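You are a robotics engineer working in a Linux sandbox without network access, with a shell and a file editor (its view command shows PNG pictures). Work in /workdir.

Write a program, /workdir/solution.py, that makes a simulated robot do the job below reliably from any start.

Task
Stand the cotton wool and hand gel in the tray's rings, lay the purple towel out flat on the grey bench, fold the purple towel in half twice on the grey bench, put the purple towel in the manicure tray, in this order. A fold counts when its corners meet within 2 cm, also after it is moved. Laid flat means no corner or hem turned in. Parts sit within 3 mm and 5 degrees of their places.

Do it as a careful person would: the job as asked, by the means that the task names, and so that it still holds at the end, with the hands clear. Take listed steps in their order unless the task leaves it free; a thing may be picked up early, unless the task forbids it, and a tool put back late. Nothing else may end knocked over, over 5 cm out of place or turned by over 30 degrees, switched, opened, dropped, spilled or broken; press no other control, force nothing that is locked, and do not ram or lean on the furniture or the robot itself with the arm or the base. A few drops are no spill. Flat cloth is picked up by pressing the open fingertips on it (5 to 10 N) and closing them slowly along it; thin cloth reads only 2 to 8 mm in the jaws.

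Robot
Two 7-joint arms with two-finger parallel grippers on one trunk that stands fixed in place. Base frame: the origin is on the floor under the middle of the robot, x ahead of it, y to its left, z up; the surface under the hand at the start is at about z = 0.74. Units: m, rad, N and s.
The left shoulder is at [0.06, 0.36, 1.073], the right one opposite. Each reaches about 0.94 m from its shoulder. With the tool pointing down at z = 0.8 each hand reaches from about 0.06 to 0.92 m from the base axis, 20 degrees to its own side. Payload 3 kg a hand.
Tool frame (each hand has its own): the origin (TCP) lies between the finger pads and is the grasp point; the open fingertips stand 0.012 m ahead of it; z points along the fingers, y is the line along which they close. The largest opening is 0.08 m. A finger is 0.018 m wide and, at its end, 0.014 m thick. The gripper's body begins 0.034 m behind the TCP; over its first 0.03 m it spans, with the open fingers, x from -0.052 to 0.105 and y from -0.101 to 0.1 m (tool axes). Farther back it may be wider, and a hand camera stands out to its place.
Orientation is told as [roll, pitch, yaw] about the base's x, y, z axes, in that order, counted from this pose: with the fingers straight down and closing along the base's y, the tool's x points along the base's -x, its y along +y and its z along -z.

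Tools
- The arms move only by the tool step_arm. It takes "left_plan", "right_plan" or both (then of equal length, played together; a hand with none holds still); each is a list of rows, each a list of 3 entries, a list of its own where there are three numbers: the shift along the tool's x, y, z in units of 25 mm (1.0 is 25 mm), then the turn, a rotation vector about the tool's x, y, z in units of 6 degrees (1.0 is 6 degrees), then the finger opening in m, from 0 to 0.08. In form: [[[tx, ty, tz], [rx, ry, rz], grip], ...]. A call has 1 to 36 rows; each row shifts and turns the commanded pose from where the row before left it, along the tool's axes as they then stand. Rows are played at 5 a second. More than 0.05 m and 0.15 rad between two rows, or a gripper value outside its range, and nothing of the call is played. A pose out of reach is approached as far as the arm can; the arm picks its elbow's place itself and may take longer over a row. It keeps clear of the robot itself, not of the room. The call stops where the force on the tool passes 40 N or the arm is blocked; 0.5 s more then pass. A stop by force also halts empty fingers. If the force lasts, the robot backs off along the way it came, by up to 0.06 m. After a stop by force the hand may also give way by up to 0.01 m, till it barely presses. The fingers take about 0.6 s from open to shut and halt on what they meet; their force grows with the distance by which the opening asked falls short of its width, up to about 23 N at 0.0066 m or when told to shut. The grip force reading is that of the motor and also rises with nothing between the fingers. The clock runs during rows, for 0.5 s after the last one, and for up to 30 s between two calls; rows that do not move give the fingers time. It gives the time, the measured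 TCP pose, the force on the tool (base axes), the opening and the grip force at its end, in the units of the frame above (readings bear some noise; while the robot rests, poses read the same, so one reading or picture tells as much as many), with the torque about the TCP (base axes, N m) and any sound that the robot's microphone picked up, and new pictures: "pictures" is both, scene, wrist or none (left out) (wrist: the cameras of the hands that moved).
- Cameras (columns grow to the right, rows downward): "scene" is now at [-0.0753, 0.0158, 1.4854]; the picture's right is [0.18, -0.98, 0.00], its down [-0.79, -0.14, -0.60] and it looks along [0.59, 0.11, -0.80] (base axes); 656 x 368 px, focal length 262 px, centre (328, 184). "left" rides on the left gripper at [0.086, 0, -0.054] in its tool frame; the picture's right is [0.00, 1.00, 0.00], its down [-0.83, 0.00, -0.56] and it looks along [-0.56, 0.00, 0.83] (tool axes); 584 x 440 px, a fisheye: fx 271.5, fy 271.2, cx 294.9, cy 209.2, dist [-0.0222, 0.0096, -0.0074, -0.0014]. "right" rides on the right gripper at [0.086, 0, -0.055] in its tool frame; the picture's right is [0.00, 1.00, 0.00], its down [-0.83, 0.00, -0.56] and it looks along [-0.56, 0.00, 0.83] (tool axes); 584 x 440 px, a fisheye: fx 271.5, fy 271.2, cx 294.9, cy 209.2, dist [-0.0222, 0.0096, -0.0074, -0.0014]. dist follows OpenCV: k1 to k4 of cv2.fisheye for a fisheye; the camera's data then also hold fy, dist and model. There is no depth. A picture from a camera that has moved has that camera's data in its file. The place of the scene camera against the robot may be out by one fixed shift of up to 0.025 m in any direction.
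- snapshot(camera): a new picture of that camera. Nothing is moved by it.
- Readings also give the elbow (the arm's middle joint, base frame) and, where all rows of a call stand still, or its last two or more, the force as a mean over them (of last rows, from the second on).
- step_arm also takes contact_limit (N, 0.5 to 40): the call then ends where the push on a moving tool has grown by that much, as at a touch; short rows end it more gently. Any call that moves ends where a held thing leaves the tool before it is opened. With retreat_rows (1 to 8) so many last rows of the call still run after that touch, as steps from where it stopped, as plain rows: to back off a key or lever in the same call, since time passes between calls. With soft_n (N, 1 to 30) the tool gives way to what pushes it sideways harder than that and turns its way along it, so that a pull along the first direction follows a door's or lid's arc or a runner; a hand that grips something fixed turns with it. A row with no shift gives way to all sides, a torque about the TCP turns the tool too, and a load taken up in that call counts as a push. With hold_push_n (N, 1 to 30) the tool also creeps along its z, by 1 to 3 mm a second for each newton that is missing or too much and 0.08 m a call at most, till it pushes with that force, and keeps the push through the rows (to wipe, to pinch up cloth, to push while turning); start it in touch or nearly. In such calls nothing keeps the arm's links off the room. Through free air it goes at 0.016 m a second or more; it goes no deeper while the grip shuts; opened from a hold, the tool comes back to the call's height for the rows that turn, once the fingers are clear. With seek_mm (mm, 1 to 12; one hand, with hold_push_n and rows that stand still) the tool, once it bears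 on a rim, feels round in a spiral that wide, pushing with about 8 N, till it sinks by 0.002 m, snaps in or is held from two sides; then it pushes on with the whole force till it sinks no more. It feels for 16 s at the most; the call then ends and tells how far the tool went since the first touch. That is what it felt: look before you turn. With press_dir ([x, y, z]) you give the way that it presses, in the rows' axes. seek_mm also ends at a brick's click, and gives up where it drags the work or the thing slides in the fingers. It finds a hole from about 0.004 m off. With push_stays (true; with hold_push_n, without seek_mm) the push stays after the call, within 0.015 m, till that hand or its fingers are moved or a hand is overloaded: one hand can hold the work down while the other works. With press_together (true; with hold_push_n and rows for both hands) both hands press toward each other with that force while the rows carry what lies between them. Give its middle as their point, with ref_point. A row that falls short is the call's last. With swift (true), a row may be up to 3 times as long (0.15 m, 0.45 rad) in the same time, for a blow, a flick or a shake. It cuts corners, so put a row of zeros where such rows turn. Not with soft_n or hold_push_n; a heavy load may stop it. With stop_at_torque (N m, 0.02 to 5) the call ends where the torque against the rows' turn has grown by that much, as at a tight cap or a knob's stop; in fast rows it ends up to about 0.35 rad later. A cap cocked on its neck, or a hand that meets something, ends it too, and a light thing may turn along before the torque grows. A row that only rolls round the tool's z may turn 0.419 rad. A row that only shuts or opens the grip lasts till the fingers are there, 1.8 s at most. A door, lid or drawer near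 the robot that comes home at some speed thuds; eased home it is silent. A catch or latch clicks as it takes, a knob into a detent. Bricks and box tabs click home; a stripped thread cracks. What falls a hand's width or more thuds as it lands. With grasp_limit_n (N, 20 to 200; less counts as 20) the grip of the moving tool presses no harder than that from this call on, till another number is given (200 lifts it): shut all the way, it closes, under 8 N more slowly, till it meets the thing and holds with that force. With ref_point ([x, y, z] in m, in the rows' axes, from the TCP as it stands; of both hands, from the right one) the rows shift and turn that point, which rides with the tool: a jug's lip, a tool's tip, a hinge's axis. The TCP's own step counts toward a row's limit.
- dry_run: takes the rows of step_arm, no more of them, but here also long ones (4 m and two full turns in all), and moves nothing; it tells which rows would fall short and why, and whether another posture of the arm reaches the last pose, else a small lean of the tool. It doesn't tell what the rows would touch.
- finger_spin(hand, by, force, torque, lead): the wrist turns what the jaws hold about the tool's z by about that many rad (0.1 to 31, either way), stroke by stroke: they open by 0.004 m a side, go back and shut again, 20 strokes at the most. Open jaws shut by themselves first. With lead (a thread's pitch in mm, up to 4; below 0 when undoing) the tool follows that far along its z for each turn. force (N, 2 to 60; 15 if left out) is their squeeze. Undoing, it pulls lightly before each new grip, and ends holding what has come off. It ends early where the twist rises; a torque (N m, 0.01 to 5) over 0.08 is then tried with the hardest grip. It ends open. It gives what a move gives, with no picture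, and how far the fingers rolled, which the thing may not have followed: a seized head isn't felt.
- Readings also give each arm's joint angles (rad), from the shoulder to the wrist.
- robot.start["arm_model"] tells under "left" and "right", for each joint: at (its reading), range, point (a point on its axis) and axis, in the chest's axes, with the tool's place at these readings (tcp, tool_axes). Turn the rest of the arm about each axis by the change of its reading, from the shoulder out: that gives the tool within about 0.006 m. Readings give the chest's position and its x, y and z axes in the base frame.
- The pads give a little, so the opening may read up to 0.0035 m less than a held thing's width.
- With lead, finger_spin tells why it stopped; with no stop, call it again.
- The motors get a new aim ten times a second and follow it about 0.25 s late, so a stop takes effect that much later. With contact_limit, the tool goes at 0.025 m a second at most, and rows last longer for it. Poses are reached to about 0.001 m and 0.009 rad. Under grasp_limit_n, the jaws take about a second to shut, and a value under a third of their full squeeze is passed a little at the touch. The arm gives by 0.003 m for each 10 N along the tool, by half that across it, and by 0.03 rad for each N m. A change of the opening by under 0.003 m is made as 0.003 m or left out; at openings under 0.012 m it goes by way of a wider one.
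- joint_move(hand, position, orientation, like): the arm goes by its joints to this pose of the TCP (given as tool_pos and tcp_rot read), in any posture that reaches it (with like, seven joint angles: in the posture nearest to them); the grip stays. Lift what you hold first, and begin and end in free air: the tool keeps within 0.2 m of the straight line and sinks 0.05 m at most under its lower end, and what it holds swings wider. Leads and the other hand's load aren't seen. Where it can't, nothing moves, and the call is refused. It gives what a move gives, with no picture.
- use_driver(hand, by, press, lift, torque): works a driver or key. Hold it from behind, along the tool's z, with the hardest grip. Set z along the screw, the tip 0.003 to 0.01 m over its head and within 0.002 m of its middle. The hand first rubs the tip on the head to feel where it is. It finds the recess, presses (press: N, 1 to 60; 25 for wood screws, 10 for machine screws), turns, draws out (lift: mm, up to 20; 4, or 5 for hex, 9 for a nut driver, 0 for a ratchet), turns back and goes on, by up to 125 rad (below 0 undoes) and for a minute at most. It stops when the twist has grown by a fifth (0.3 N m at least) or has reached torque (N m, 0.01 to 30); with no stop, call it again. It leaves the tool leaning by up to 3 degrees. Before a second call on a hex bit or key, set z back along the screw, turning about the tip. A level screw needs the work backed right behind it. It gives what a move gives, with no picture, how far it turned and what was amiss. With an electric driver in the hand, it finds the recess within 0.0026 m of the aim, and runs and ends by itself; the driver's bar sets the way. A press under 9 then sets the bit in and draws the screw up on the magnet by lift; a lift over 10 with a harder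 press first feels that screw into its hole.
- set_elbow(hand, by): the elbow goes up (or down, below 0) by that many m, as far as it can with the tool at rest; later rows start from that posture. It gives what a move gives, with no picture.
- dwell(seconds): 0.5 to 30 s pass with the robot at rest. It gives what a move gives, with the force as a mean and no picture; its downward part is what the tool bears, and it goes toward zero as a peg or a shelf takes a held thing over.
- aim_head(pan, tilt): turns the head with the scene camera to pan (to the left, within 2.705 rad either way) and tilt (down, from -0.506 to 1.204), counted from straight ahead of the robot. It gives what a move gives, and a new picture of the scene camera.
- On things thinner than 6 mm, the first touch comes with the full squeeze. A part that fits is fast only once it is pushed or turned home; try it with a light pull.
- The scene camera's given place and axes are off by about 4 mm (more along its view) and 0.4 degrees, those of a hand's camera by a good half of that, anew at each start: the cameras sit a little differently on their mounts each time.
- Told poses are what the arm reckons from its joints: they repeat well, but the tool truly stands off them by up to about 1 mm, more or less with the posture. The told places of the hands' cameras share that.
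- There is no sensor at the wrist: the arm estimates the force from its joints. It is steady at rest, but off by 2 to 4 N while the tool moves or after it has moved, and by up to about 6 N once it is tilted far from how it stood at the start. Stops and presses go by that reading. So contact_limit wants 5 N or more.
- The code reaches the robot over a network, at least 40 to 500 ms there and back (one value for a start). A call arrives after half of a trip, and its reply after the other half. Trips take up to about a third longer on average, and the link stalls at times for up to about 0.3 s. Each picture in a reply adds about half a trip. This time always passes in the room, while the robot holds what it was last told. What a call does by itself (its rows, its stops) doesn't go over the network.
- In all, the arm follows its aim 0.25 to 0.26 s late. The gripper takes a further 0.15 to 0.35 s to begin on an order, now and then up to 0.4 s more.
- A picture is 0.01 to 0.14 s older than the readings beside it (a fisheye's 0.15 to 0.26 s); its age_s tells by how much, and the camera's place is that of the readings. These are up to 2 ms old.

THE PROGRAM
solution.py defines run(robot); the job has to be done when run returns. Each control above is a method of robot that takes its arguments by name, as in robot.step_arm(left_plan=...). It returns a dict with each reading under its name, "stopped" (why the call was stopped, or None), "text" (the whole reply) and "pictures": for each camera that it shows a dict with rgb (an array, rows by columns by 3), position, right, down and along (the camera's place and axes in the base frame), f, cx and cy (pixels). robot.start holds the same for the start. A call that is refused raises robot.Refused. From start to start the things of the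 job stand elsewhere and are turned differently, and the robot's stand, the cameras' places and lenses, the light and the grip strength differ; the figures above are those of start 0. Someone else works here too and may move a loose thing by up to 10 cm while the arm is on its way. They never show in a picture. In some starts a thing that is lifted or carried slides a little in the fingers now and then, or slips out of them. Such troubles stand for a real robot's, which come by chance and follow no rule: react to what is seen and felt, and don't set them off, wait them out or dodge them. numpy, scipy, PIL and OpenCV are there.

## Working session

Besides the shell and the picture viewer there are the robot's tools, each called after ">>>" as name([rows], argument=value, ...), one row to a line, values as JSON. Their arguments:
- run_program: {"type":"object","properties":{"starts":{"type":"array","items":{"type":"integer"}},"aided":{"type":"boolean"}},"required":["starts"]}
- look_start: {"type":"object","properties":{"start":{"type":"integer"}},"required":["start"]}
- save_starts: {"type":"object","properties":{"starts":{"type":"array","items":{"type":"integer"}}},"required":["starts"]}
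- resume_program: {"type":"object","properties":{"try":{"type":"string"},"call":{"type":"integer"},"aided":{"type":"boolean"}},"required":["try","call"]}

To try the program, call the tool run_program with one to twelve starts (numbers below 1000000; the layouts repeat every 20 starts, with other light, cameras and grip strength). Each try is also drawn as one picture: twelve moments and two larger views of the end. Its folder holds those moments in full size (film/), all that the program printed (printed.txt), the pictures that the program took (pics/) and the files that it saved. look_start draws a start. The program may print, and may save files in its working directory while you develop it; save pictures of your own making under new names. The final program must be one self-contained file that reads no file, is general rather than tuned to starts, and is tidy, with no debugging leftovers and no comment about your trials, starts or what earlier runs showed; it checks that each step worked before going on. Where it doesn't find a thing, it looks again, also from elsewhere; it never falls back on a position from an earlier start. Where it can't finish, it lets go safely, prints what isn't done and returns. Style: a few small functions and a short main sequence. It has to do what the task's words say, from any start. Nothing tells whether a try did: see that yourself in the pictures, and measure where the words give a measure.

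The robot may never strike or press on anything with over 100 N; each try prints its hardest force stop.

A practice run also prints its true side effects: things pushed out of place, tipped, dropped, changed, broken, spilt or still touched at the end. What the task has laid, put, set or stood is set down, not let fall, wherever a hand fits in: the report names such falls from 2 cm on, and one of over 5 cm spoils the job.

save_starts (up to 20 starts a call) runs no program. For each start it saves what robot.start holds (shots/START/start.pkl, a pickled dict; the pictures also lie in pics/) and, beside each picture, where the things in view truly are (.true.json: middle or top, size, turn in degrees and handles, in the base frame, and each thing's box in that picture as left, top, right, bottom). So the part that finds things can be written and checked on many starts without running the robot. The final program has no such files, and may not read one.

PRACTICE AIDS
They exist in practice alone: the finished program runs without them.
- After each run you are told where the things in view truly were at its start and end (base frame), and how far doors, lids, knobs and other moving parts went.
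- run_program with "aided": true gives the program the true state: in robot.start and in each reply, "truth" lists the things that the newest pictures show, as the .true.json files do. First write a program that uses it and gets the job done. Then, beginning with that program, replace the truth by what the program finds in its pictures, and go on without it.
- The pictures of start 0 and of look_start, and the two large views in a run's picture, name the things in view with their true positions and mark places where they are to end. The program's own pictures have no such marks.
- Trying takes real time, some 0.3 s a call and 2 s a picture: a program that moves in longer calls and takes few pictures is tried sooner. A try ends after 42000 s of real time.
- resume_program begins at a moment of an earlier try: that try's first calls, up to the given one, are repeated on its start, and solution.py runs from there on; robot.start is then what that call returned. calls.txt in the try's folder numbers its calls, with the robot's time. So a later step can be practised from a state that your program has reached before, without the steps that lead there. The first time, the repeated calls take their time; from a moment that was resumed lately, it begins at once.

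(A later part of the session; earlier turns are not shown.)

```bash
cd /workdir && python3 dev/L.py 023 towel 160 162 166 177 165 171 174 168 173 179 | sed 's/END cot.*//' | cut -c1-1700
```

```text
start160 38 free_lane -126 mounts -15 -1 5 / -26 12 47 | 44 pinch o 36 34 | 48 FLAT open 1.00 top 9 z 5 3 3 8 | 49 as T size 440 279 deg 1 blunt 5 2 5 1 err -4 0, 0 -1, 1 -5, -1 -3 | 54 pinch o 44 44 | 57 F1 top 24 near -6 -4 far 0 -3 | 58 as T size 451 139 deg 1 blunt 1 2 5 2 err -2 -1, -3 -134, 9 -132, 0 1 | STOP 60 F2 the force on the tool passed its limit at 44 N (the readings | 60 F2 SB stopped in row 3 (right hand): the force on the tool passed its limit | 62 let_go cot(393 314 778) han(383 194 788) man(489 246 750) | 63 as T size 448 139 deg 1 blunt 1 3 5 1 err -1 -2, -5 -135, 9 -132, 0 -1 | 66 o 46 | 69 F2 top 50 z 17 28 3 11 MAX 21 -20 -7, -3 -2, -1 0 | 70 as T size 222 145 deg 2 | 72 stk 535 -54 deg 3 size 248 143 | 77 SLIDE top 47 z 16 27 3 11 MAX 21 -3 21, -1 3, 1 1 | 78 stk 510 53 deg -92 size 247 143 | 83 pinch o 151 | 86 DRAW top 51 z 21 29 7 17 MAX 62 0 18, -14 -43, 3 -4 | 88 stk 547 337 deg -101 size 224 150 | END 210s cot(393 314 778) han(383 194 788) man(489 246 750) top 51 z 21 29 7 17 MAX 62 0 18, -14 -43, 3 -4
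start162 48 free_lane -224 mounts 21 13 7 / 41 0 -37 | 54 pinch o 35 49 | 58 FLAT open 1.00 top 13 z 5 4 3 5 | 59 as T size 441 279 deg -3 blunt 6 3 4 1 err -3 -4, 1 -3, 1 -6, -2 -1 | 64 pinch o 38 55 | 67 F1 top 25 near -5 -7 far -1 -2 | 68 as T size 453 143 deg -4 blunt 6 9 3 1 err 1 -6, -21 -134, -4 -135, 2 -2 | 71 o 61 | 74 F2 top 49 z 20 26 3 15 MAX 23 -16 -12, 5 -3, 4 0 | 75 as T size 221 145 deg -2 | 77 stk 564 -144 deg -1 size 249 145 | 82 SLIDE top 48 z 20 25 3 14 MAX 22 -4 18, -3 -4, 0 -3 | 83 stk 573 -42 deg -94 size 245 145 | 88 pinch o 133 | 88 SB the towel is not in the fingers | 88 DRAW SB the towel is not in the fingers | 91 let_go cot(466 220 778) han(454 101 788) man(559 149 750) | 93 stk 577 -55 deg -96 size 240 148 | 98 pinch o 145 | 101 DRAW top 50 z 24 29 7 20 MAX 21 3 14, -1 -7, 0 -7 | 103 stk 614 267 deg -97 size 236 155 | END 283s cot(466 220 778) han(454 101 788) man(559 149 750) top 50 z 24 29 7 20 MAX 21 3 14, -1 -7, 0 -7
start165 59 free_lane -120 mounts -10 10 32 / 19 11 -3 | 65 pinch o 42 34 | 69 FLAT open 1.00 top 12 z 3 5 3 8 | 70 as T size 440 279 deg -4 blunt 5 3 3 2 err -4 -3, -1 -1, 1 -8, 2 -5 | 75 pinch o 57 53 | 78 F1 top 24 near -5 -6 far 1 -3 | 79 as T size 456 140 deg -2 blunt 1 2 2 0 err 0 -1, -12 -132, -4 -133, 4 1 | 82 o 49 | 85 F2 top 43 z 19 26 3 16 MAX 17 -15 -5, -3 6, -1 6 | 86 as T size 221 142 deg -1 | 88 stk 531 -42 deg -1 size 243 141 | 93 SLIDE top 42 z 19 25 3 17 MAX 17 -7 14, 5 3, 6 3 | 94 stk 432 64 deg -80 size 240 141 | STOP 98 pinch the held thing left the tool | 98 pinch SB stopped in row 3 (left hand): the held thing left the tool; the comman | 98 DRAW SB stopped in row 3 (left hand): the held thing left the tool; the comman | 101 let_go cot(562 210 778) han(548 330 788) man(456 257 750) | 103 stk 437 50 deg -81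 size 244 142 | 108 pinch o 152 | 111 DRAW top 44 z 22 28 7 20 MAX 13 -3 13, 5 4, 6 4 | 113 stk 397 375 deg -82 size 243 147 | END 334s cot(562 210 778) han(548 330 788) man(456 257 750) top 44 z 22 28 7 20 MAX 13 -3 13, 5 4, 6 4
start166 32 free_lane -200 mounts 18 6 27 / 19 19 -2 | 38 pinch o 32 28 | 42 FLAT open 1.00 top 7 z 3 5 3 6 | 43 as T size 438 278 deg -1 blunt 4 3 2 6 err -3 -3, 1 -3, -5 0, -1 2 | 48 pinch o 42 49 | 51 F1 top 24 near -5 -15 far 6 0 | 52 as T size 456 145 deg -1 blunt 4 7 3 2 err 1 -8, -12 -132, -1 -133, 1 -1 | 55 o 46 | 58 F2 top 48 z 15 25 3 9 MAX 21 -20 -9, -8 -10, -4 -7 | 59 as T size 223 145 deg 1 | 61 stk 520 -119 deg 2 size 256 146 | 65 SLIDE top 47 z 15 25 3 9 MAX 21 -21 -6, -10 -10, -5 -6 | 66 stk 738 130 deg -6 size 261 144 | 71 pinch o 161 | 74 DRAW top 48 z 19 28 7 13 MAX 16 -16 -5, -3 -10, -1 -8 | 76 stk 438 113 deg 5 size 250 151 | END 200s cot(615 264 778) han(496 261 788) man(557 162 750) top 48 z 19 28 7 13 MAX 16 -16 -5, -3 -10, -1 -8
start168 56 free_lane -121 mounts 12 8 -17 / -19 -16 40 | 62 pinch o 31 35 | 66 FLAT open 1.00 top 12 z 3 3 3 8 | 67 as T size 440 280 deg -4 blunt 6 3 2 4 err -5 0, -2 -2, -1 -4, -1 -2 | 72 pinch o 43 43 | 75 F1 top 25 near -4 -4 far 2 -3 | 76 as T size 455 140 deg -4 blunt 0 3 2 1 err 0 0, -20 -133, -10 -129, 2 1 | 79 o 47 | 82 F2 top 44 z 19 24 3 13 MAX 23 -20 -7, 0 -1, 2 1 | 83 as T size 221 143 deg -3 | 85 stk 531 -44 deg -3 size 247 143 | 89 SLIDE top 44 z 18 24 3 13 MAX 23 -19 -9, 0 -1, 2 1 | 90 stk 686 230 deg 6 size 246 144 | 95 pinch o 148 | 98 DRAW top 47 z 22 26 7 17 MAX 48 -16 -4, 32 -3, 3 0 | 100 stk 401 187 deg 6 size 230 153 | END 250s cot(540 351 778) han(423 332 788) man(497 242 750) top 47 z 22 26 7 17 MAX 48 -16 -4, 32 -3, 3 0
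start171 46 free_lane -112 mounts -16 7 -13 / -1 9 31 | 52 pinch o 38 54 | 56 FLAT open 1.00 top 11 z 3 3 3 10 | 57 as T size 441 278 deg -6 blunt 6 4 3 1 err -4 -3, 0 -3, -9 -8, 0 -4 | 62 pinch o 43 54 | 65 F1 top 25 near -8 -9 far 8 -8 | 66 as T size 457 140 deg -4 blunt 4 1 3 3 err -3 0, -12 -128, -12 -129, 1 2 | 69 o 57 | 72 F2 top 48 z 15 27 3 10 MAX 27 -24 -14, -11 6, -2 1 | 73 as T size 225 143 deg -3 | 75 stk 536 -32 deg -1 size 248 144 | 79 SLIDE top 47 z 15 27 3 9 MAX 27 -24 -14, -10 5, -2 0 | 80 stk 621 210 deg -3 size 251 141 | 85 pinch o 143 | 85 SB the towel is not in the fingers | 85 DRAW SB the towel is not in the fingers | 88 let_go cot(494 344 778) han(376 341 788) man(438 243 750) | 90 stk 633 213 deg -4 size 248 144 | 95 pinch o 140 | 95 SB the towel is not in the fingers | 95 DRAW SB the towel is not in the fingers | 98 let_go cot(494 344 778) han(376 341 788) man(438 243 750) | 100 stk 643 212 deg -4 size 247 144 | 105 pinch o 143 | 105 SB the towel is not in the fingers | 105 DRAW SB the towel is not in the fingers | 108 let_go cot(494 344 778) han(376 341 788) man(438 243 750) | 110 stk 655 212 deg -4 size 246 145 | 114 SLIDE top 48 z 15 26 3 9 MAX 23 -19 -14, -10 4, -1 0 | 115 stk 624 207 deg 1 size 249 141 | 120 pinch o 151 | 123 DRAW top 50 z 20 29 7 14 MAX 15 -13 -9, -7 2, -2 -1 | 125 stk 315 192 deg 4 size 244 149 | END 299s cot(494 344 778) han(376 341 788) man(438 243 750) top 50 z 20 29 7 14 MAX 15 -13 -9, -7 2, -2 -1
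start173 32 free_lane -209 mounts 0 23 -3 / 0 14 -5 | 38 pinch o 41 39 | 42 FLAT open 1.00 top 13 z 3 4 3 11 | 43 as T size 441 278 deg -5 blunt 3 5 4 3 err -5 -7, -2 -3, -1 -8, -2 2 | 48 pinch o 48 44 | 51 F1 top 26 near -12 -5 far 5 -5 | 52 as T size 455 139 deg -3 blunt 7 0 4 2 err 4 8, -9 -130, -8 -130, 2 3 | 55 o 71 | 58 F2 top 45 z 17 25 3 11 MAX 17 -11 -9, -1 -2, 5 -1 | 59 as T size 219 148 deg -3 | 61 stk 536 -120 deg -3 size 248 147 | 65 SLIDE top 45 z 13 23 3 12 MAX 18 -12 -8, 1 -6, 6 -6 | 66 stk 618 102 deg -7 size 247 147 | 71 pinch o 128 | 71 SB the towel is not in the fingers | 71 DRAW SB the towel is not in the fingers | 74 let_go cot(495 245 778) han(376 249 788) man(433 148 750) | 76 stk 640 100 deg -7 size 239 147 | 81 pinch o 156 | 84 DRAW top 49 z 19 27 7 17 MAX 24 -12 -6, 11 -9, 12 -8 | 86 stk 307 107 deg -0 size 234 154 | END 205s cot(495 245 778) han(376 249 788) man(433 148 750) top 49 z 19 27 7 17 MAX 24 -12 -6, 11 -9, 12 -8
start174 51 free_lane -3 mounts -5 2 14 / 13 13 23 | 57 pinch o 41 44 | 61 FLAT open 1.00 top 14 z 5 4 3 12 | 62 as T size 440 278 deg 1 blunt 6 1 2 2 err 1 -2, 4 -2, 6 -3, 4 -4 | 67 pinch o 44 44 | 70 F1 top 25 near -6 -5 far 5 -4 | REACH 71 look_at_towel ['right hand out of reach, approached as far as the arm can: row 9 (row 9: the arm would meet the other arm; short by 0.013 m and 0.087 rad)'] [1.2 | 71 let_go cot(545 468 778) han(425 461 788) man(492 364 750) | END 158s cot(545 468 778) han(425 461 788) man(492 364 750) top 25 z 8 4 3 20 MAX 439 -6 -5, 428 12, 433 8
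start177 44 free_lane -155 mounts -17 6 41 / 14 -11 4 | 50 pinch o 81 46 | 54 FLAT open 1.00 top 11 z 5 4 3 7 | 55 as T size 440 278 deg 2 blunt 6 2 0 1 err -3 -1, 1 -2, 0 -3, -4 -1 | 60 pinch o 49 51 | 63 F1 top 24 near -6 -3 far -1 -2 | 64 as T size 453 139 deg 2 blunt 1 2 2 0 err -1 -2, -2 -136, 7 -132, 1 1 | 67 o 46 | 70 F2 top 49 z 20 27 3 16 MAX 23 -23 0, -4 2, -5 4 | 71 as T size 226 142 deg 2 | 73 stk 528 -91 deg 2 size 247 142 | 77 SLIDE top 47 z 20 27 3 16 MAX 22 -22 3, -3 2, -4 5 | 78 stk 660 245 deg -4 size 245 144 | 83 pinch o 124 | 83 SB the towel is not in the fingers | 83 DRAW SB the towel is not in the fingers | 86 let_go cot(416 103 778) han(537 102 788) man(477 201 750) | 88 stk 683 242 deg -2 size 242 148 | 93 pinch o 140 | 93 SB the towel is not in the fingers | 93 DRAW SB the towel is not in the fingers | 96 let_go cot(416 103 778) han(537 102 788) man(477 201 750) | 98 stk 692 244 deg -3 size 239 146 | 102 SLIDE top 49 z 19 25 3 16 MAX 23 -23 3, -3 3, -4 5 | 103 stk 662 245 deg -0 size 242 142 | STOP 107 pinch the held thing left the tool | 107 pinch SB stopped in row 4 (left hand): the held thing left the tool; the comman | 107 DRAW SB stopped in row 4 (left hand): the held thing left the tool; the comman | 110 let_go cot(416 103 778) han(537 102 788) man(477 201 750) | 112 stk 675 246 deg -1 size 240 145 | 117 pinch o 143 | 117 SB the towel is not in the fingers | 117 DRAW SB the towel is not in the fingers | 120 let_go cot(416 103 778) han(537 102 788) man(477 201 750) | 122 stk 683 246 deg -2 size 238 144 | 127 pinch o 143 | 127 SB the towel is not in the fingers | 127 DRAW SB the towel is not in the fingers | 130 let_go cot(416 103 778) han(537
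start179 32 free_lane -118 mounts 40 7 -46 / -1 26 14 | 38 pinch o 34 27 | 42 FLAT open 1.00 top 9 z 3 4 3 6 | 43 as T size 441 278 deg -4 blunt 3 3 2 7 err -5 -3, -3 -1, -4 1, 0 3 | 48 pinch o 43 63 | 51 F1 top 25 near -10 -11 far 8 -1 | 52 as T size 457 141 deg -4 blunt 3 1 1 0 err -6 1, -12 -127, -11 -132, 0 -1 | 55 o 70 | 58 F2 top 51 z 15 26 3 10 MAX 26 -13 -20, -7 -1, 1 3 | 59 as T size 220 146 deg -4 | 61 stk 527 -26 deg -3 size 246 144 | 65 SLIDE top 48 z 16 26 3 10 MAX 19 -12 -14, -6 -5, 1 0 | 66 stk 665 240 deg 4 size 252 146 | 71 pinch o 146 | 74 DRAW top 52 z 19 29 7 14 MAX 48 -10 -10, 38 -12, 5 -7 | 76 stk 388 193 deg 7 size 223 153 | END 196s cot(524 356 778) han(407 338 788) man(481 248 750) top 52 z 19 29 7 14 MAX 48 -10 -10, 38 -12, 5 -7
```

```bash
cd /workdir && cat dev/p1_geo.py dev/p2_arms.py dev/p3_see.py
```

```text
"""Stands the cotton wool and the hand gel in the tray's rings, then lays the towel out, folds it twice and stows it.

Places are in the base frame, in metres. Points with two numbers lie in the plane of the bench.
"""
from collections import namedtuple
from contextlib import suppress
from itertools import permutations, takewhile

import cv2
import numpy as np
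from scipy.interpolate import interp1d
from scipy.ndimage import gaussian_filter1d, maximum_filter1d
from scipy.optimize import least_squares
from scipy.spatial.transform import Rotation

# The robot
HANDS = ("left", "right")
SHOULDER = {"left": np.array([0.06, 0.36, 1.073]), "right": np.array([0.06, -0.36, 1.073])}
MID_YAW = {"left": np.radians(-50), "right": np.radians(75)}
CAMERA = np.array([0.086, 0.0, -0.054])
PAD = np.array([-0.0013, 0.046, 0.0054])
FINGERTIP, OPEN, SHUT = 0.012, 0.08, 0.0
X, Y, UP = np.array([1.0, 0.0]), np.array([0.0, 1.0]), np.array([0.0, 0.0, 1.0])

# The things. A Band is the coloured part of a round thing: its radius and the heights of its ends over the foot.
Band = namedtuple("Band", "colour radius low high")
Thing = namedtuple("Thing", "name band height hold ring ring_place")
JAR = Thing("cotton wool", Band("gold", 0.026, 0.054, 0.068), 0.068, 0.042, Band("thin gold", 0.031, 0.0, 0.014), (-0.101, 0.06))
GEL = Thing("hand gel", Band("blue", 0.016, 0.0, 0.068), 0.088, 0.059, Band("thin gold", 0.022, 0.0, 0.014), (-0.101, -0.06))
BENCH, TRAY_FLOOR, TRAY_RIM = 0.74, 0.744, 0.76
TRAY_SIZE, WELL_SIZE, WELL_PLACE = np.array([0.29, 0.33]), np.array([0.192, 0.32]), (0.043, 0.0)
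TOWEL_LENGTH, TOWEL_WIDTH = 0.435, 0.275
CLEAR = 0.86  # with the tool this high, the fingers pass over all that stands on the bench


class Setback(Exception):
    """Something didn't go as meant: let go, look again and try anew."""


# ---------------------------------------------------------------- geometry

def unit(v):
    return np.asarray(v, float) / np.linalg.norm(v)


def left_of(v):
    return np.array([-v[1], v[0]])


def heading(v):
    return np.arctan2(v[1], v[0])


def toward(angle):
    return np.array([np.cos(angle), np.sin(angle)])


def distance(a, b):
    return np.linalg.norm(np.subtract(a[:2], b[:2]))


def at(p, z):
    return np.array([p[0], p[1], z])


def axes(yaw=0.0, pitch=0.0, roll=0.0):
    """The tool's axes, as columns."""
    return Rotation.from_euler("xyz", [roll, pitch, yaw]).as_matrix() @ np.diag([-1.0, 1.0, -1.0])


def leaned(R, way, angle):
    """The axes R, tipped so that the fingers point by that angle toward way."""
    return Rotation.from_rotvec(np.cross(-UP, at(unit(way[:2]), 0)) * angle).as_matrix() @ R


def jaws_along(way, near_yaw):
    """Fingers down and closing along way: of the two yaws that do so, the one nearer to near_yaw."""
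    return axes((heading(way) - near_yaw) % np.pi + near_yaw - np.pi / 2)


def stretch(hand, p, R):
    """How far the wrist is from the shoulder at this pose."""
    out = at(p - SHOULDER[hand], 0)
    out = unit(out - R[:, 2] * (out @ R[:, 2]))
    return np.linalg.norm(p - 0.207 * R[:, 2] - 0.088 * out - SHOULDER[hand])


def reachable(hand, p, R, way=None, least=0.245):
    """The pose at p that leans least from R, to or from way, and leaves the elbow within its range."""
    way = p - SHOULDER[hand] if way is None else way
    options = [leaned(R, way, sign * angle) for angle in np.arange(0, 0.71, 0.025) for sign in (1, -1)]
    return p, min(options, key=lambda S: max(0, least - stretch(hand, p, S), stretch(hand, p, S) - 0.705))


# ---------------------------------------------------------------- the arms

def split_yaw(hand, R):
    """The yaw of R, within that hand's range, and the lean that is left."""
    yaw = (heading(R[:, 1]) - MID_YAW[hand] + np.pi / 2) % (2 * np.pi) + MID_YAW[hand] - np.pi
    return yaw, Rotation.from_matrix(axes(yaw).T @ R).as_rotvec()


class Arms:
    """The robot with its latest readings. A pose is (place, axes, grip); what is None or left out stays as it was."""

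    def __init__(self, robot):
        self.robot, self.now = robot, robot.start
        self.grip = dict.fromkeys(HANDS, OPEN)
        self.grey, self.mount = {}, {}

    def pos(self, hand):
        return np.array(self.now[hand + "_tool_pos"])

    def rot(self, hand):
        return axes(*self.now[hand + "_tcp_rot"][::-1])

    def opening(self, hand):
        return self.now[hand + "_opening"]

    def picture(self, hand):
        """The hand's latest picture. The first one, of mostly bare bench, serves to calibrate its camera."""
        cam = self.now["pictures"][hand]
        if hand not in self.grey:
            self.grey[hand], self.mount[hand] = commonest_tint(cam), mount_error(cam, self.pos(hand), self.rot(hand))
        return dict(cam, grey=self.grey[hand], position=cam["position"] + self.rot(hand) @ self.mount[hand])

    def rows(self, hand, poses):
        p, R, rows = self.pos(hand), self.rot(hand), []
        for q, S, grip in poses:
            turn = Rotation.from_matrix(R.T @ S).as_rotvec()
            rows.append([(R.T @ (q - p) / 0.025).tolist(), (turn / np.radians(6)).tolist(), float(grip)])
            p, R = q, S
        return rows

    def play(self, paths, **options):
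        """Plays a pose a row. Only a call with a contact limit may be stopped; gives whether it was."""
        for i in range(0, max(map(len, paths.values())), 36):
            part = {hand: path[i:i + 36] for hand, path in paths.items()}
            self.now = self.robot.step_arm(**{h + "_plan": self.rows(h, part[h]) for h in part}, **options)
            self.grip.update({hand: path[-1][2] for hand, path in part.items()})
            if self.now["stopped"] and "contact_limit" in options:
                return True
            if self.now["stopped"] or any(np.linalg.norm(self.pos(h) - part[h][-1][0]) > 0.025 for h in part):
                raise Setback(self.now["stopped"] or "a pose is out of reach")
        return False

    def move(self, goals, speed=0.23, ease=1, rest=0, **options):
        """Takes the hands through their lists of poses, in step, then rests for some rows."""
        marks, grips = {}, {}
        for hand, poses in goals.items():
            way = [(self.pos(hand), self.rot(hand), self.grip[hand])]
            for pose in poses:
                way.append([old if new is None else new for old, new in zip(way[-1], (*pose, None, None))])
            marks[hand] = np.array([np.hstack([p, *split_yaw(hand, R)]) for p, R, _ in way])
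            grips[hand] = [grip for _, _, grip in way]
        steps = np.diff(list(marks.values()), axis=1)
        shift, turn = np.linalg.norm(steps[..., :3], axis=2), np.abs(steps[..., 3]) + np.linalg.norm(steps[..., 4:], axis=2)
        ends = np.r_[0, np.cumsum(np.maximum(shift * 5 / speed, turn / 0.135).max(0) + 1e-3)]
        count = int(np.ceil(ends[-1]))
        times = np.cumsum(np.convolve(np.ones(count), np.ones(ease) / ease)) / count * ends[-1]
        times = np.r_[times, [ends[-1]] * rest] - 1e-9
        paths = {hand: [(row[:3], axes(row[3]) @ Rotation.from_rotvec(row[4:]).as_matrix(), grips[hand][leg])
                        for row, leg in zip(interp1d(ends, marks[hand], axis=0)(times), np.searchsorted(ends, times))]
                 for hand in goals}
        return self.play(paths, **options)

    def travel(self, goals, **options):
        """Takes the hands up, over and down to one pose each."""
        ways = {}
        for hand, (p, R, *grip) in goals.items():
            up, over = (at(q, max(q[2], CLEAR)) for q in (self.pos(hand), p))
            ways[hand] = [reachable(hand, up, self.rot(hand)), (*reachable(hand, over, R), *grip), (p, R)]
        self.move(ways, **options)

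    def look(self, hand, eye, yaw=0.0, pitch=0.4, **others):
        """A picture from the hand's camera at eye, while the other hand may go to a pose of its own."""
        R = axes(yaw, pitch)
        self.travel({hand: (*reachable(hand, eye - R @ CAMERA, R), OPEN), **others}, rest=2, pictures="wrist")
        return self.picture(hand)


# ---------------------------------------------------------------- pictures

# A colour is told by log(red / green) and log(blue / green), counted from the bench's grey.
# Its patches lose whatever is thinner than grain, and are joined over gaps up to gap.
Colour = namedtuple("Colour", "test grain gap")
COLOURS = {
    "pink": Colour(lambda r, b: (r + b > 0.1) & (r > 0.04) & (b < 0.16), 0.015, 0.0),
    "gold": Colour(lambda r, b: (r - b > 0.09) & (b < 0.0), 0.01, 0.0),
    "thin gold": Colour(lambda r, b: (r - b > 0.09) & (b < 0.0), 0.0015, 0.0),
    "blue": Colour(lambda r, b: (r < -0.15) & (b > 0.03), 0.002, 0.03),
    "purple": Colour(lambda r, b: (b > 0.23) & (r > 0.04), 0.003, 0.003),
    "vivid": Colour(lambda r, b: np.hypot(r, b) > 0.3, 0.008, 0.0),
}


def project(cam, points):
    x, y, z = ((points - np.array(cam["position"])) @ cam[axis] for axis in ("right", "down", "along"))
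    off = np.hypot(x, y) + 1e-9
    angle = np.minimum(np.arctan2(off, z), 1.5)
    bent = angle * np.polyval([*cam["dist"][::-1], 1], angle ** 2) if "dist" in cam else np.tan(angle)
    return cam["cx"] + cam["f"] * x * bent / off, cam["cy"] + cam.get("fy", cam["f"]) * y * bent / off


def tints(rgb):
    light = np.log(cv2.GaussianBlur(rgb.astype(np.float32), (0, 0), 0.8) + 5)
    return light[..., ::2] - light[..., 1:2]


def commonest_tint(cam):
    tint = tints(cam["rgb"])[cam["rgb"][..., 1] > 60]
    counts, reds, blues = np.histogram2d(*tint.T, bins=80, range=[(-0.4, 0.4)] * 2)
    i, j = np.unravel_index(cv2.GaussianBlur(counts, (0, 0), 1.5).argmax(), counts.shape)
    return np.float32([reds[i], blues[j]]) + 0.005


def mount_error(cam, p, R):
    """How far a hand's camera sits from its told place, in tool axes, judged by the open hand's black pads."""
    pads = p + np.array([PAD, PAD * [1, -1, 1]]) @ R.T
    light, seen = cv2.GaussianBlur(cam["rgb"][..., 1], (0, 0), 1), []
    for u, v in np.int32(project(cam, pads)).T:
        window = light[v - 50:v + 50, u - 45:u + 45]
        dark = np.uint8(window <= np.sqrt(np.percentile(window, 8) * np.median(window)))
        _, _, stats, middles = cv2.connectedComponentsWithStats(cv2.morphologyEx(dark, cv2.MORPH_OPEN, np.ones((5, 5))))
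        seen.append(middles[1 + stats[1:, cv2.CC_STAT_AREA].argmax()] + [u - 45, v - 50])
    fit = least_squares(lambda shift: np.ravel(np.transpose(project(cam, pads - R @ shift)) - seen), np.zeros(3))
    return fit.x if np.abs(fit.fun).max() < 2.5 and np.abs(fit.x).max() < 0.01 else np.zeros(3)


def shows(cam, colour, points):
    """Whether the picture has that colour at each of a grid of points."""
    u, v = np.float32(project(cam, points))
    tint = cv2.remap(tints(cam["rgb"]) - cam["grey"], u, v, cv2.INTER_LINEAR)
    lit = cv2.remap(cam["rgb"].max(2), u, v, cv2.INTER_LINEAR) > 20
    return COLOURS[colour].test(tint[..., 0], tint[..., 1]) & lit


def area(outline):
    return cv2.contourArea(np.float32(outline), oriented=True)


def patches(cam, colour, centre, z, half=0.4, step=0.001):
    """The anticlockwise outlines of a colour's patches as they fall on the plane at height z, largest first."""
    line = np.arange(-half, half, step)
    grid = np.stack(np.broadcast_arrays(centre[0] + line, centre[1] + line[:, None], z), -1)
    mask = np.uint8(shows(cam, colour, grid))
    for operation, size in zip((cv2.MORPH_OPEN, cv2.MORPH_CLOSE), COLOURS[colour][1:]):
        disc = cv2.getStructuringElement(cv2.MORPH_ELLIPSE, (round(size / step) | 1,) * 2)
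        mask = cv2.morphologyEx(mask, operation, disc)
    edges = cv2.findContours(mask, cv2.RETR_CCOMP, cv2.CHAIN_APPROX_NONE)[0]
    outlines = [centre[:2] + line[edge[::-1, 0]] for edge in edges]
    return sorted((outline for outline in outlines if area(outline) > 1e-4), key=area, reverse=True)


def box(outline, way=X):
    """The least rectangle round an outline: its middle, its axis nearest to way, and its size along and across."""
    angle = np.radians(cv2.minAreaRect(np.float32(outline))[2])
    along = max((toward(angle + k * np.pi / 2) for k in range(4)), key=lambda axis: axis @ way)
    frame = np.array([along, left_of(along)])
    low, high = (outline @ frame.T).min(0), (outline @ frame.T).max(0)
    return (low + high) / 2 @ frame, along, high - low


def fit_band(cam, band, foot):
    """The foot of the upright band that is seen close to the given one, or None."""
    eye, ways, z = np.array(cam["position"]), toward(np.arange(32) * np.pi / 16), foot[2] + band.high

    def misfit(foot, outline):
        ends = foot + np.outer([band.low, band.high], UP)
        scale = (eye[2] - z) / (eye[2] - ends[:, 2:])
        return ((eye + (ends - eye) * scale)[:, :2] @ ways + band.radius * scale).max(0) - (outline @ ways).max(0)

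    for outline in patches(cam, band.colour, foot, z, 0.08, 0.0004):
        fit = least_squares(misfit, foot, args=[outline], x_scale=0.01, loss="soft_l1", f_scale=0.0005)
        if np.abs(fit.fun).mean() < 0.0016 and np.abs(fit.x - foot).max() < 0.025:
            return fit.x
    return None


Corner = namedtuple("Corner", "index tip back fore angle blunt")


def evenly(outline):
    """The outline, smoothed, with a point at every millimetre."""
    loop = gaussian_filter1d(outline, 1.2, axis=0, mode="wrap")
    loop = np.vstack([loop, loop[:1]])
    run = np.r_[0, np.cumsum(np.linalg.norm(np.diff(loop, axis=0), axis=1))]
    return np.stack([np.interp(np.arange(0, run[-1], 0.001), run, column) for column in loop.T], -1)


def line_through(points):
    middle = points.mean(0)
    way = np.linalg.svd(points - middle, full_matrices=False)[2][0]
    return middle, way * np.sign(way @ (points[-1] - points[0]))


def meeting(line, other):
    (p, u), (q, v) = line, other
    return p + u * ((q - p) @ left_of(v)) / (u @ left_of(v))


def corners_of(outline):
    """The corners of an even, anticlockwise outline, with the ways in which its two edges leave each."""
    before, after = outline - np.roll(outline, 15, 0), np.roll(outline, -15, 0) - outline
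    turn = (heading(after.T) - heading(before.T) + np.pi) % (2 * np.pi) - np.pi
    found = []
    for i in np.flatnonzero((turn > 0.7) & (turn == maximum_filter1d(turn, 31, mode="wrap"))):
        back, fore = (line_through(outline[(i + sign * np.arange(5, 32)) % len(outline)]) for sign in (-1, 1))
        tip = meeting(back, fore)
        blunt = np.linalg.norm(outline - tip, axis=1).min()
        found.append(Corner(i, tip, back[1], fore[1], np.arccos(back[1] @ fore[1]), blunt))
    return found


def rectangle(outline):
    """Where the outline's four sides meet: near left, near right, far right, far left."""
    middle, along, size = box(outline)
    sides = []
    for k in range(4):
        out = toward(heading(along) + (k + 1) * np.pi / 2)
        reach, span = (outline - middle) @ out, (outline - middle) @ left_of(out)
        sides.append(line_through(outline[(reach > reach.max() - 0.03) & (np.abs(span) < span.max() - 0.025)]))
    return np.array([meeting(sides[k], sides[(k + 1) % 4]) for k in range(4)])


class Tray(namedtuple("Tray", "middle way")):
    """The tray's middle, and the way from its rings to its well."""

    def place(self, offset):
        return self.middle + np.asarray(offset) @ [self.way, left_of(self.way)]

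    def covers(self, p, margin):
        return np.all(np.abs([self.way, left_of(self.way)] @ (p - self.middle)) < TRAY_SIZE / 2 + margin)


def tray_in(cam):
    ring_side = np.stack(np.mgrid[-0.135:-0.065:0.002, -0.1:0.1:0.002], -1)
    for outline in patches(cam, "pink", cam["position"], TRAY_RIM):
        middle, way, size = box(outline)
        if np.abs(np.sort(size) - TRAY_SIZE).max() < 0.015:
            way = way if size[0] < size[1] else left_of(way)
            return max((Tray(middle, way), Tray(middle, -way)),
                       key=lambda tray: shows(cam, "gold", np.insert(tray.place(ring_side), 2, TRAY_RIM, -1)).sum())
    return None
```

```bash
cd /workdir && cat dev/p4_stand.py
```

```text
# ---------------------------------------------------------------- finding things

PARKED = {"left": (np.array([0.47, 0.27, 0.95]), axes(-1.0)), "right": (np.array([0.48, -0.48, 1.0]), axes(1.2))}
VANTAGES = np.array([(0.0, 0.0), (-0.12, 0.08), (0.15, 0.08), (0.0, -0.2)])


def rough_place(arms, hand, colour):
    """Where the head's camera showed a large patch of that colour, or else the place under the hand."""
    cam = arms.robot.start["pictures"]["scene"]
    seen = patches(dict(cam, grey=commonest_tint(cam)), colour, 0.55 * X, TRAY_RIM, 0.7, 0.003)
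    seen = [outline for outline in seen if area(outline) > 0.015 and np.ptp(outline, axis=0).max() < 0.5]
    return box(seen[0])[0] if seen else arms.pos(hand)[:2]


def thing_in(cam, thing, near):
    """The rough place of the small patch of the thing's colour that is closest to near."""
    seen = patches(cam, thing.band.colour, near, BENCH + (thing.band.low + thing.band.high) / 2)
    places = [outline.mean(0) for outline in seen if area(outline) > 4e-4 and np.ptp(outline, axis=0).max() < 0.1]
    return min(places, key=lambda place: distance(place, near), default=None)


def survey(arms, near, things=()):
    """Finds the tray, and the rough places of the things, from one vantage after another."""
    tray, places = None, dict.fromkeys(things)
    for offset in VANTAGES:
        cam = arms.look("left", at(near + offset + [0.02, 0.08], BENCH + 0.4), right=PARKED["right"])
        tray = tray or tray_in(cam)
        near = tray.middle if tray else near
        places = {thing: thing_in(cam, thing, near) if place is None else place for thing, place in places.items()}
        if tray and all(place is not None for place in places.values()):
            return tray, places
    raise Setback("the tray, the cotton wool or the hand gel is not to be seen")


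def measure(arms, band, foot):
    """The exact foot of a ring or an upright thing, from straight above; None if there is none such."""
    return fit_band(arms.look("left", foot + (band.high + 0.17) * UP, pitch=0.2), band, foot)


# ---------------------------------------------------------------- standing things in their rings

def holding_axes(places, other):
    """Axes at which the hand's body keeps off the other thing at all these places, with as little turn as may be."""
    def merit(yaw):
        x, y = axes(yaw)[:2, :2].T @ (other - np.array(places)).T
        return min(np.max([-0.052 - x, x - 0.105, np.abs(y) - 0.1], axis=0).min(), 0.025) - 0.002 * abs(yaw)

    closest = min(places, key=lambda p: distance(p, SHOULDER["left"]))
    return reachable("left", at(closest, 0.825), axes(max(np.radians(np.arange(-200, 50, 10)), key=merit)))[1]


def route(start, end, other):
    """Short stages from start to end that pass the other thing at a distance."""
    marks, side = [start, end], left_of(unit(end - start))
    if abs((other - start) @ side) < 0.08 and (other - start) @ (other - end) < 0:
        roomy = [p for p in (other + 0.09 * side, other - 0.09 * side) if distance(p, SHOULDER["left"]) > 0.33]
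        marks.insert(1, min(roomy or [other + 0.09 * X], key=lambda p: distance(p, start) + distance(p, end)))
    return [start] + [p for a, b in zip(marks, marks[1:])
                      for p in np.linspace(a, b, int(distance(a, b) / 0.04) + 2)[1:]]


def colour_edge(arms, thing):
    """How far down the held thing's front the colour first changes: it tells a slide in the fingers."""
    drop, angle = np.mgrid[0.004:0.045:0.0005, -0.7:0.7:0.1]
    front = [thing.band.radius * np.cos(angle), thing.band.radius * np.sin(angle), thing.hold - thing.height + drop]
    points = arms.pos("left") + np.stack(front, -1) @ axes(split_yaw("left", arms.rot("left"))[0]).T
    coloured = shows(arms.picture("left"), thing.band.colour, points).mean(1) > 0.5
    return drop[np.argmax(coloured != coloured[0]), 0]


def take(arms, thing, foot, R):
    arms.travel({"left": (foot + (thing.height + 0.045) * UP, R, OPEN)}, rest=2, pictures="wrist")
    seen = fit_band(arms.picture("left"), thing.band, foot)
    if seen is None or distance(seen, foot) > 0.006:
        raise Setback(f"the {thing.name} has been moved")
    arms.move({"left": [(foot + thing.hold * UP, R)]}, speed=0.08, contact_limit=10)
    if arms.pos("left")[2] > foot[2] + thing.hold + 0.008:
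        raise Setback(f"the fingers don't get round the {thing.name}")
    arms.move({"left": [(None, None, SHUT)]}, rest=4, pictures="wrist")
    if abs(arms.opening("left") - 2 * thing.band.radius) > 0.005:
        raise Setback(f"the {thing.name} is not in the fingers")


def carry(arms, thing, stages, tray):
    """Carries the thing just over the rim, watching it at each stage. Gives the tool's height over its foot."""
    R, width, edge, hold = arms.rot("left"), arms.opening("left"), colour_edge(arms, thing), thing.hold
    for i, stage in enumerate(stages):
        arms.move({"left": [(at(stage, TRAY_RIM + 0.007 + hold), R)]}, speed=0.12, rest=1, pictures="wrist")
        slid = colour_edge(arms, thing) - edge
        hold = thing.hold + slid
        if abs(arms.opening("left") - width) > 0.003 or not -0.003 < slid < 0.012:
            back = list(takewhile(lambda p: tray.covers(p, 0.035), stages[i:0:-1]))
            if back and arms.opening("left") > 0.01:
                back.append(stages[i - len(back)])
                arms.move({"left": [(at(p, arms.pos("left")[2] + 0.024), R) for p in back]}, speed=0.12, ease=2)
            raise Setback(f"the {thing.name} slipped")
    return hold


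def seat(arms, ring, hold):
    """Lowers the held thing into the ring under it, feeling for the hole if it meets the ring's edge."""
    arms.move({"left": [(at(ring, TRAY_FLOOR + hold - 0.001),)]}, speed=0.025, contact_limit=7)
    if arms.pos("left")[2] - hold > TRAY_FLOOR + 0.005:
        arms.now = arms.robot.step_arm(left_plan=[[[0, 0, 0], [0, 0, 0], SHUT]] * 3, hold_push_n=8, seek_mm=4)
    if arms.pos("left")[2] - hold > TRAY_FLOOR + 0.005:
        raise Setback("the ring's hole was not found")
    arms.move({"left": [(None, None, min(OPEN, arms.opening("left") + 0.025))]}, rest=3)


def stand(arms, thing, other, tray):
    """Stands the thing in its ring. Gives the tray as it stands once the thing has been seen in there."""
    why = f"the {thing.name} is not in its ring"
    for _ in range(8):
        try:
            tray, places = survey(arms, tray.middle, (thing, other))
            ring = at(tray.place(thing.ring_place), TRAY_FLOOR)
            if distance(places[thing], ring) > 0.04:
                ring = measure(arms, thing.ring, ring)
            foot = measure(arms, thing.band, at(places[thing], BENCH))
            if foot is None or ring is None:
                raise Setback(f"the {thing.name} is not to be found upright, or its ring not at all")
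            if distance(foot, ring) < 0.011 and foot[2] < TRAY_FLOOR + 0.007:
                return tray
            floor = TRAY_FLOOR if tray.covers(foot[:2], 0) else BENCH
            foot = at(foot, floor if foot[2] < floor + 0.007 else foot[2])
            take(arms, thing, foot, holding_axes([foot[:2], ring[:2]], places[other]))
            seat(arms, ring, carry(arms, thing, route(foot[:2], ring[:2], places[other]), tray))
        except Setback as setback:
            why = setback
            let_go(arms)
    raise Setback(why)


def let_go(arms):
    """Sets down whatever is held, opens the fingers and lifts the hands clear."""
    for hand in HANDS:
        if arms.grip[hand] == SHUT and arms.opening(hand) > 0.0012:
            low = reachable(hand, at(arms.pos(hand), BENCH + 0.03), arms.rot(hand))
            arms.move({hand: [low]}, contact_limit=7)
        if arms.pos(hand)[2] < CLEAR or arms.grip[hand] == SHUT:
            arms.move({hand: [(None, None, OPEN)]}, rest=3)
            up = at(arms.pos(hand), max(arms.pos(hand)[2], CLEAR + 0.02))
            arms.move({hand: [reachable(hand, up, arms.rot(hand))]}, speed=0.1)
```

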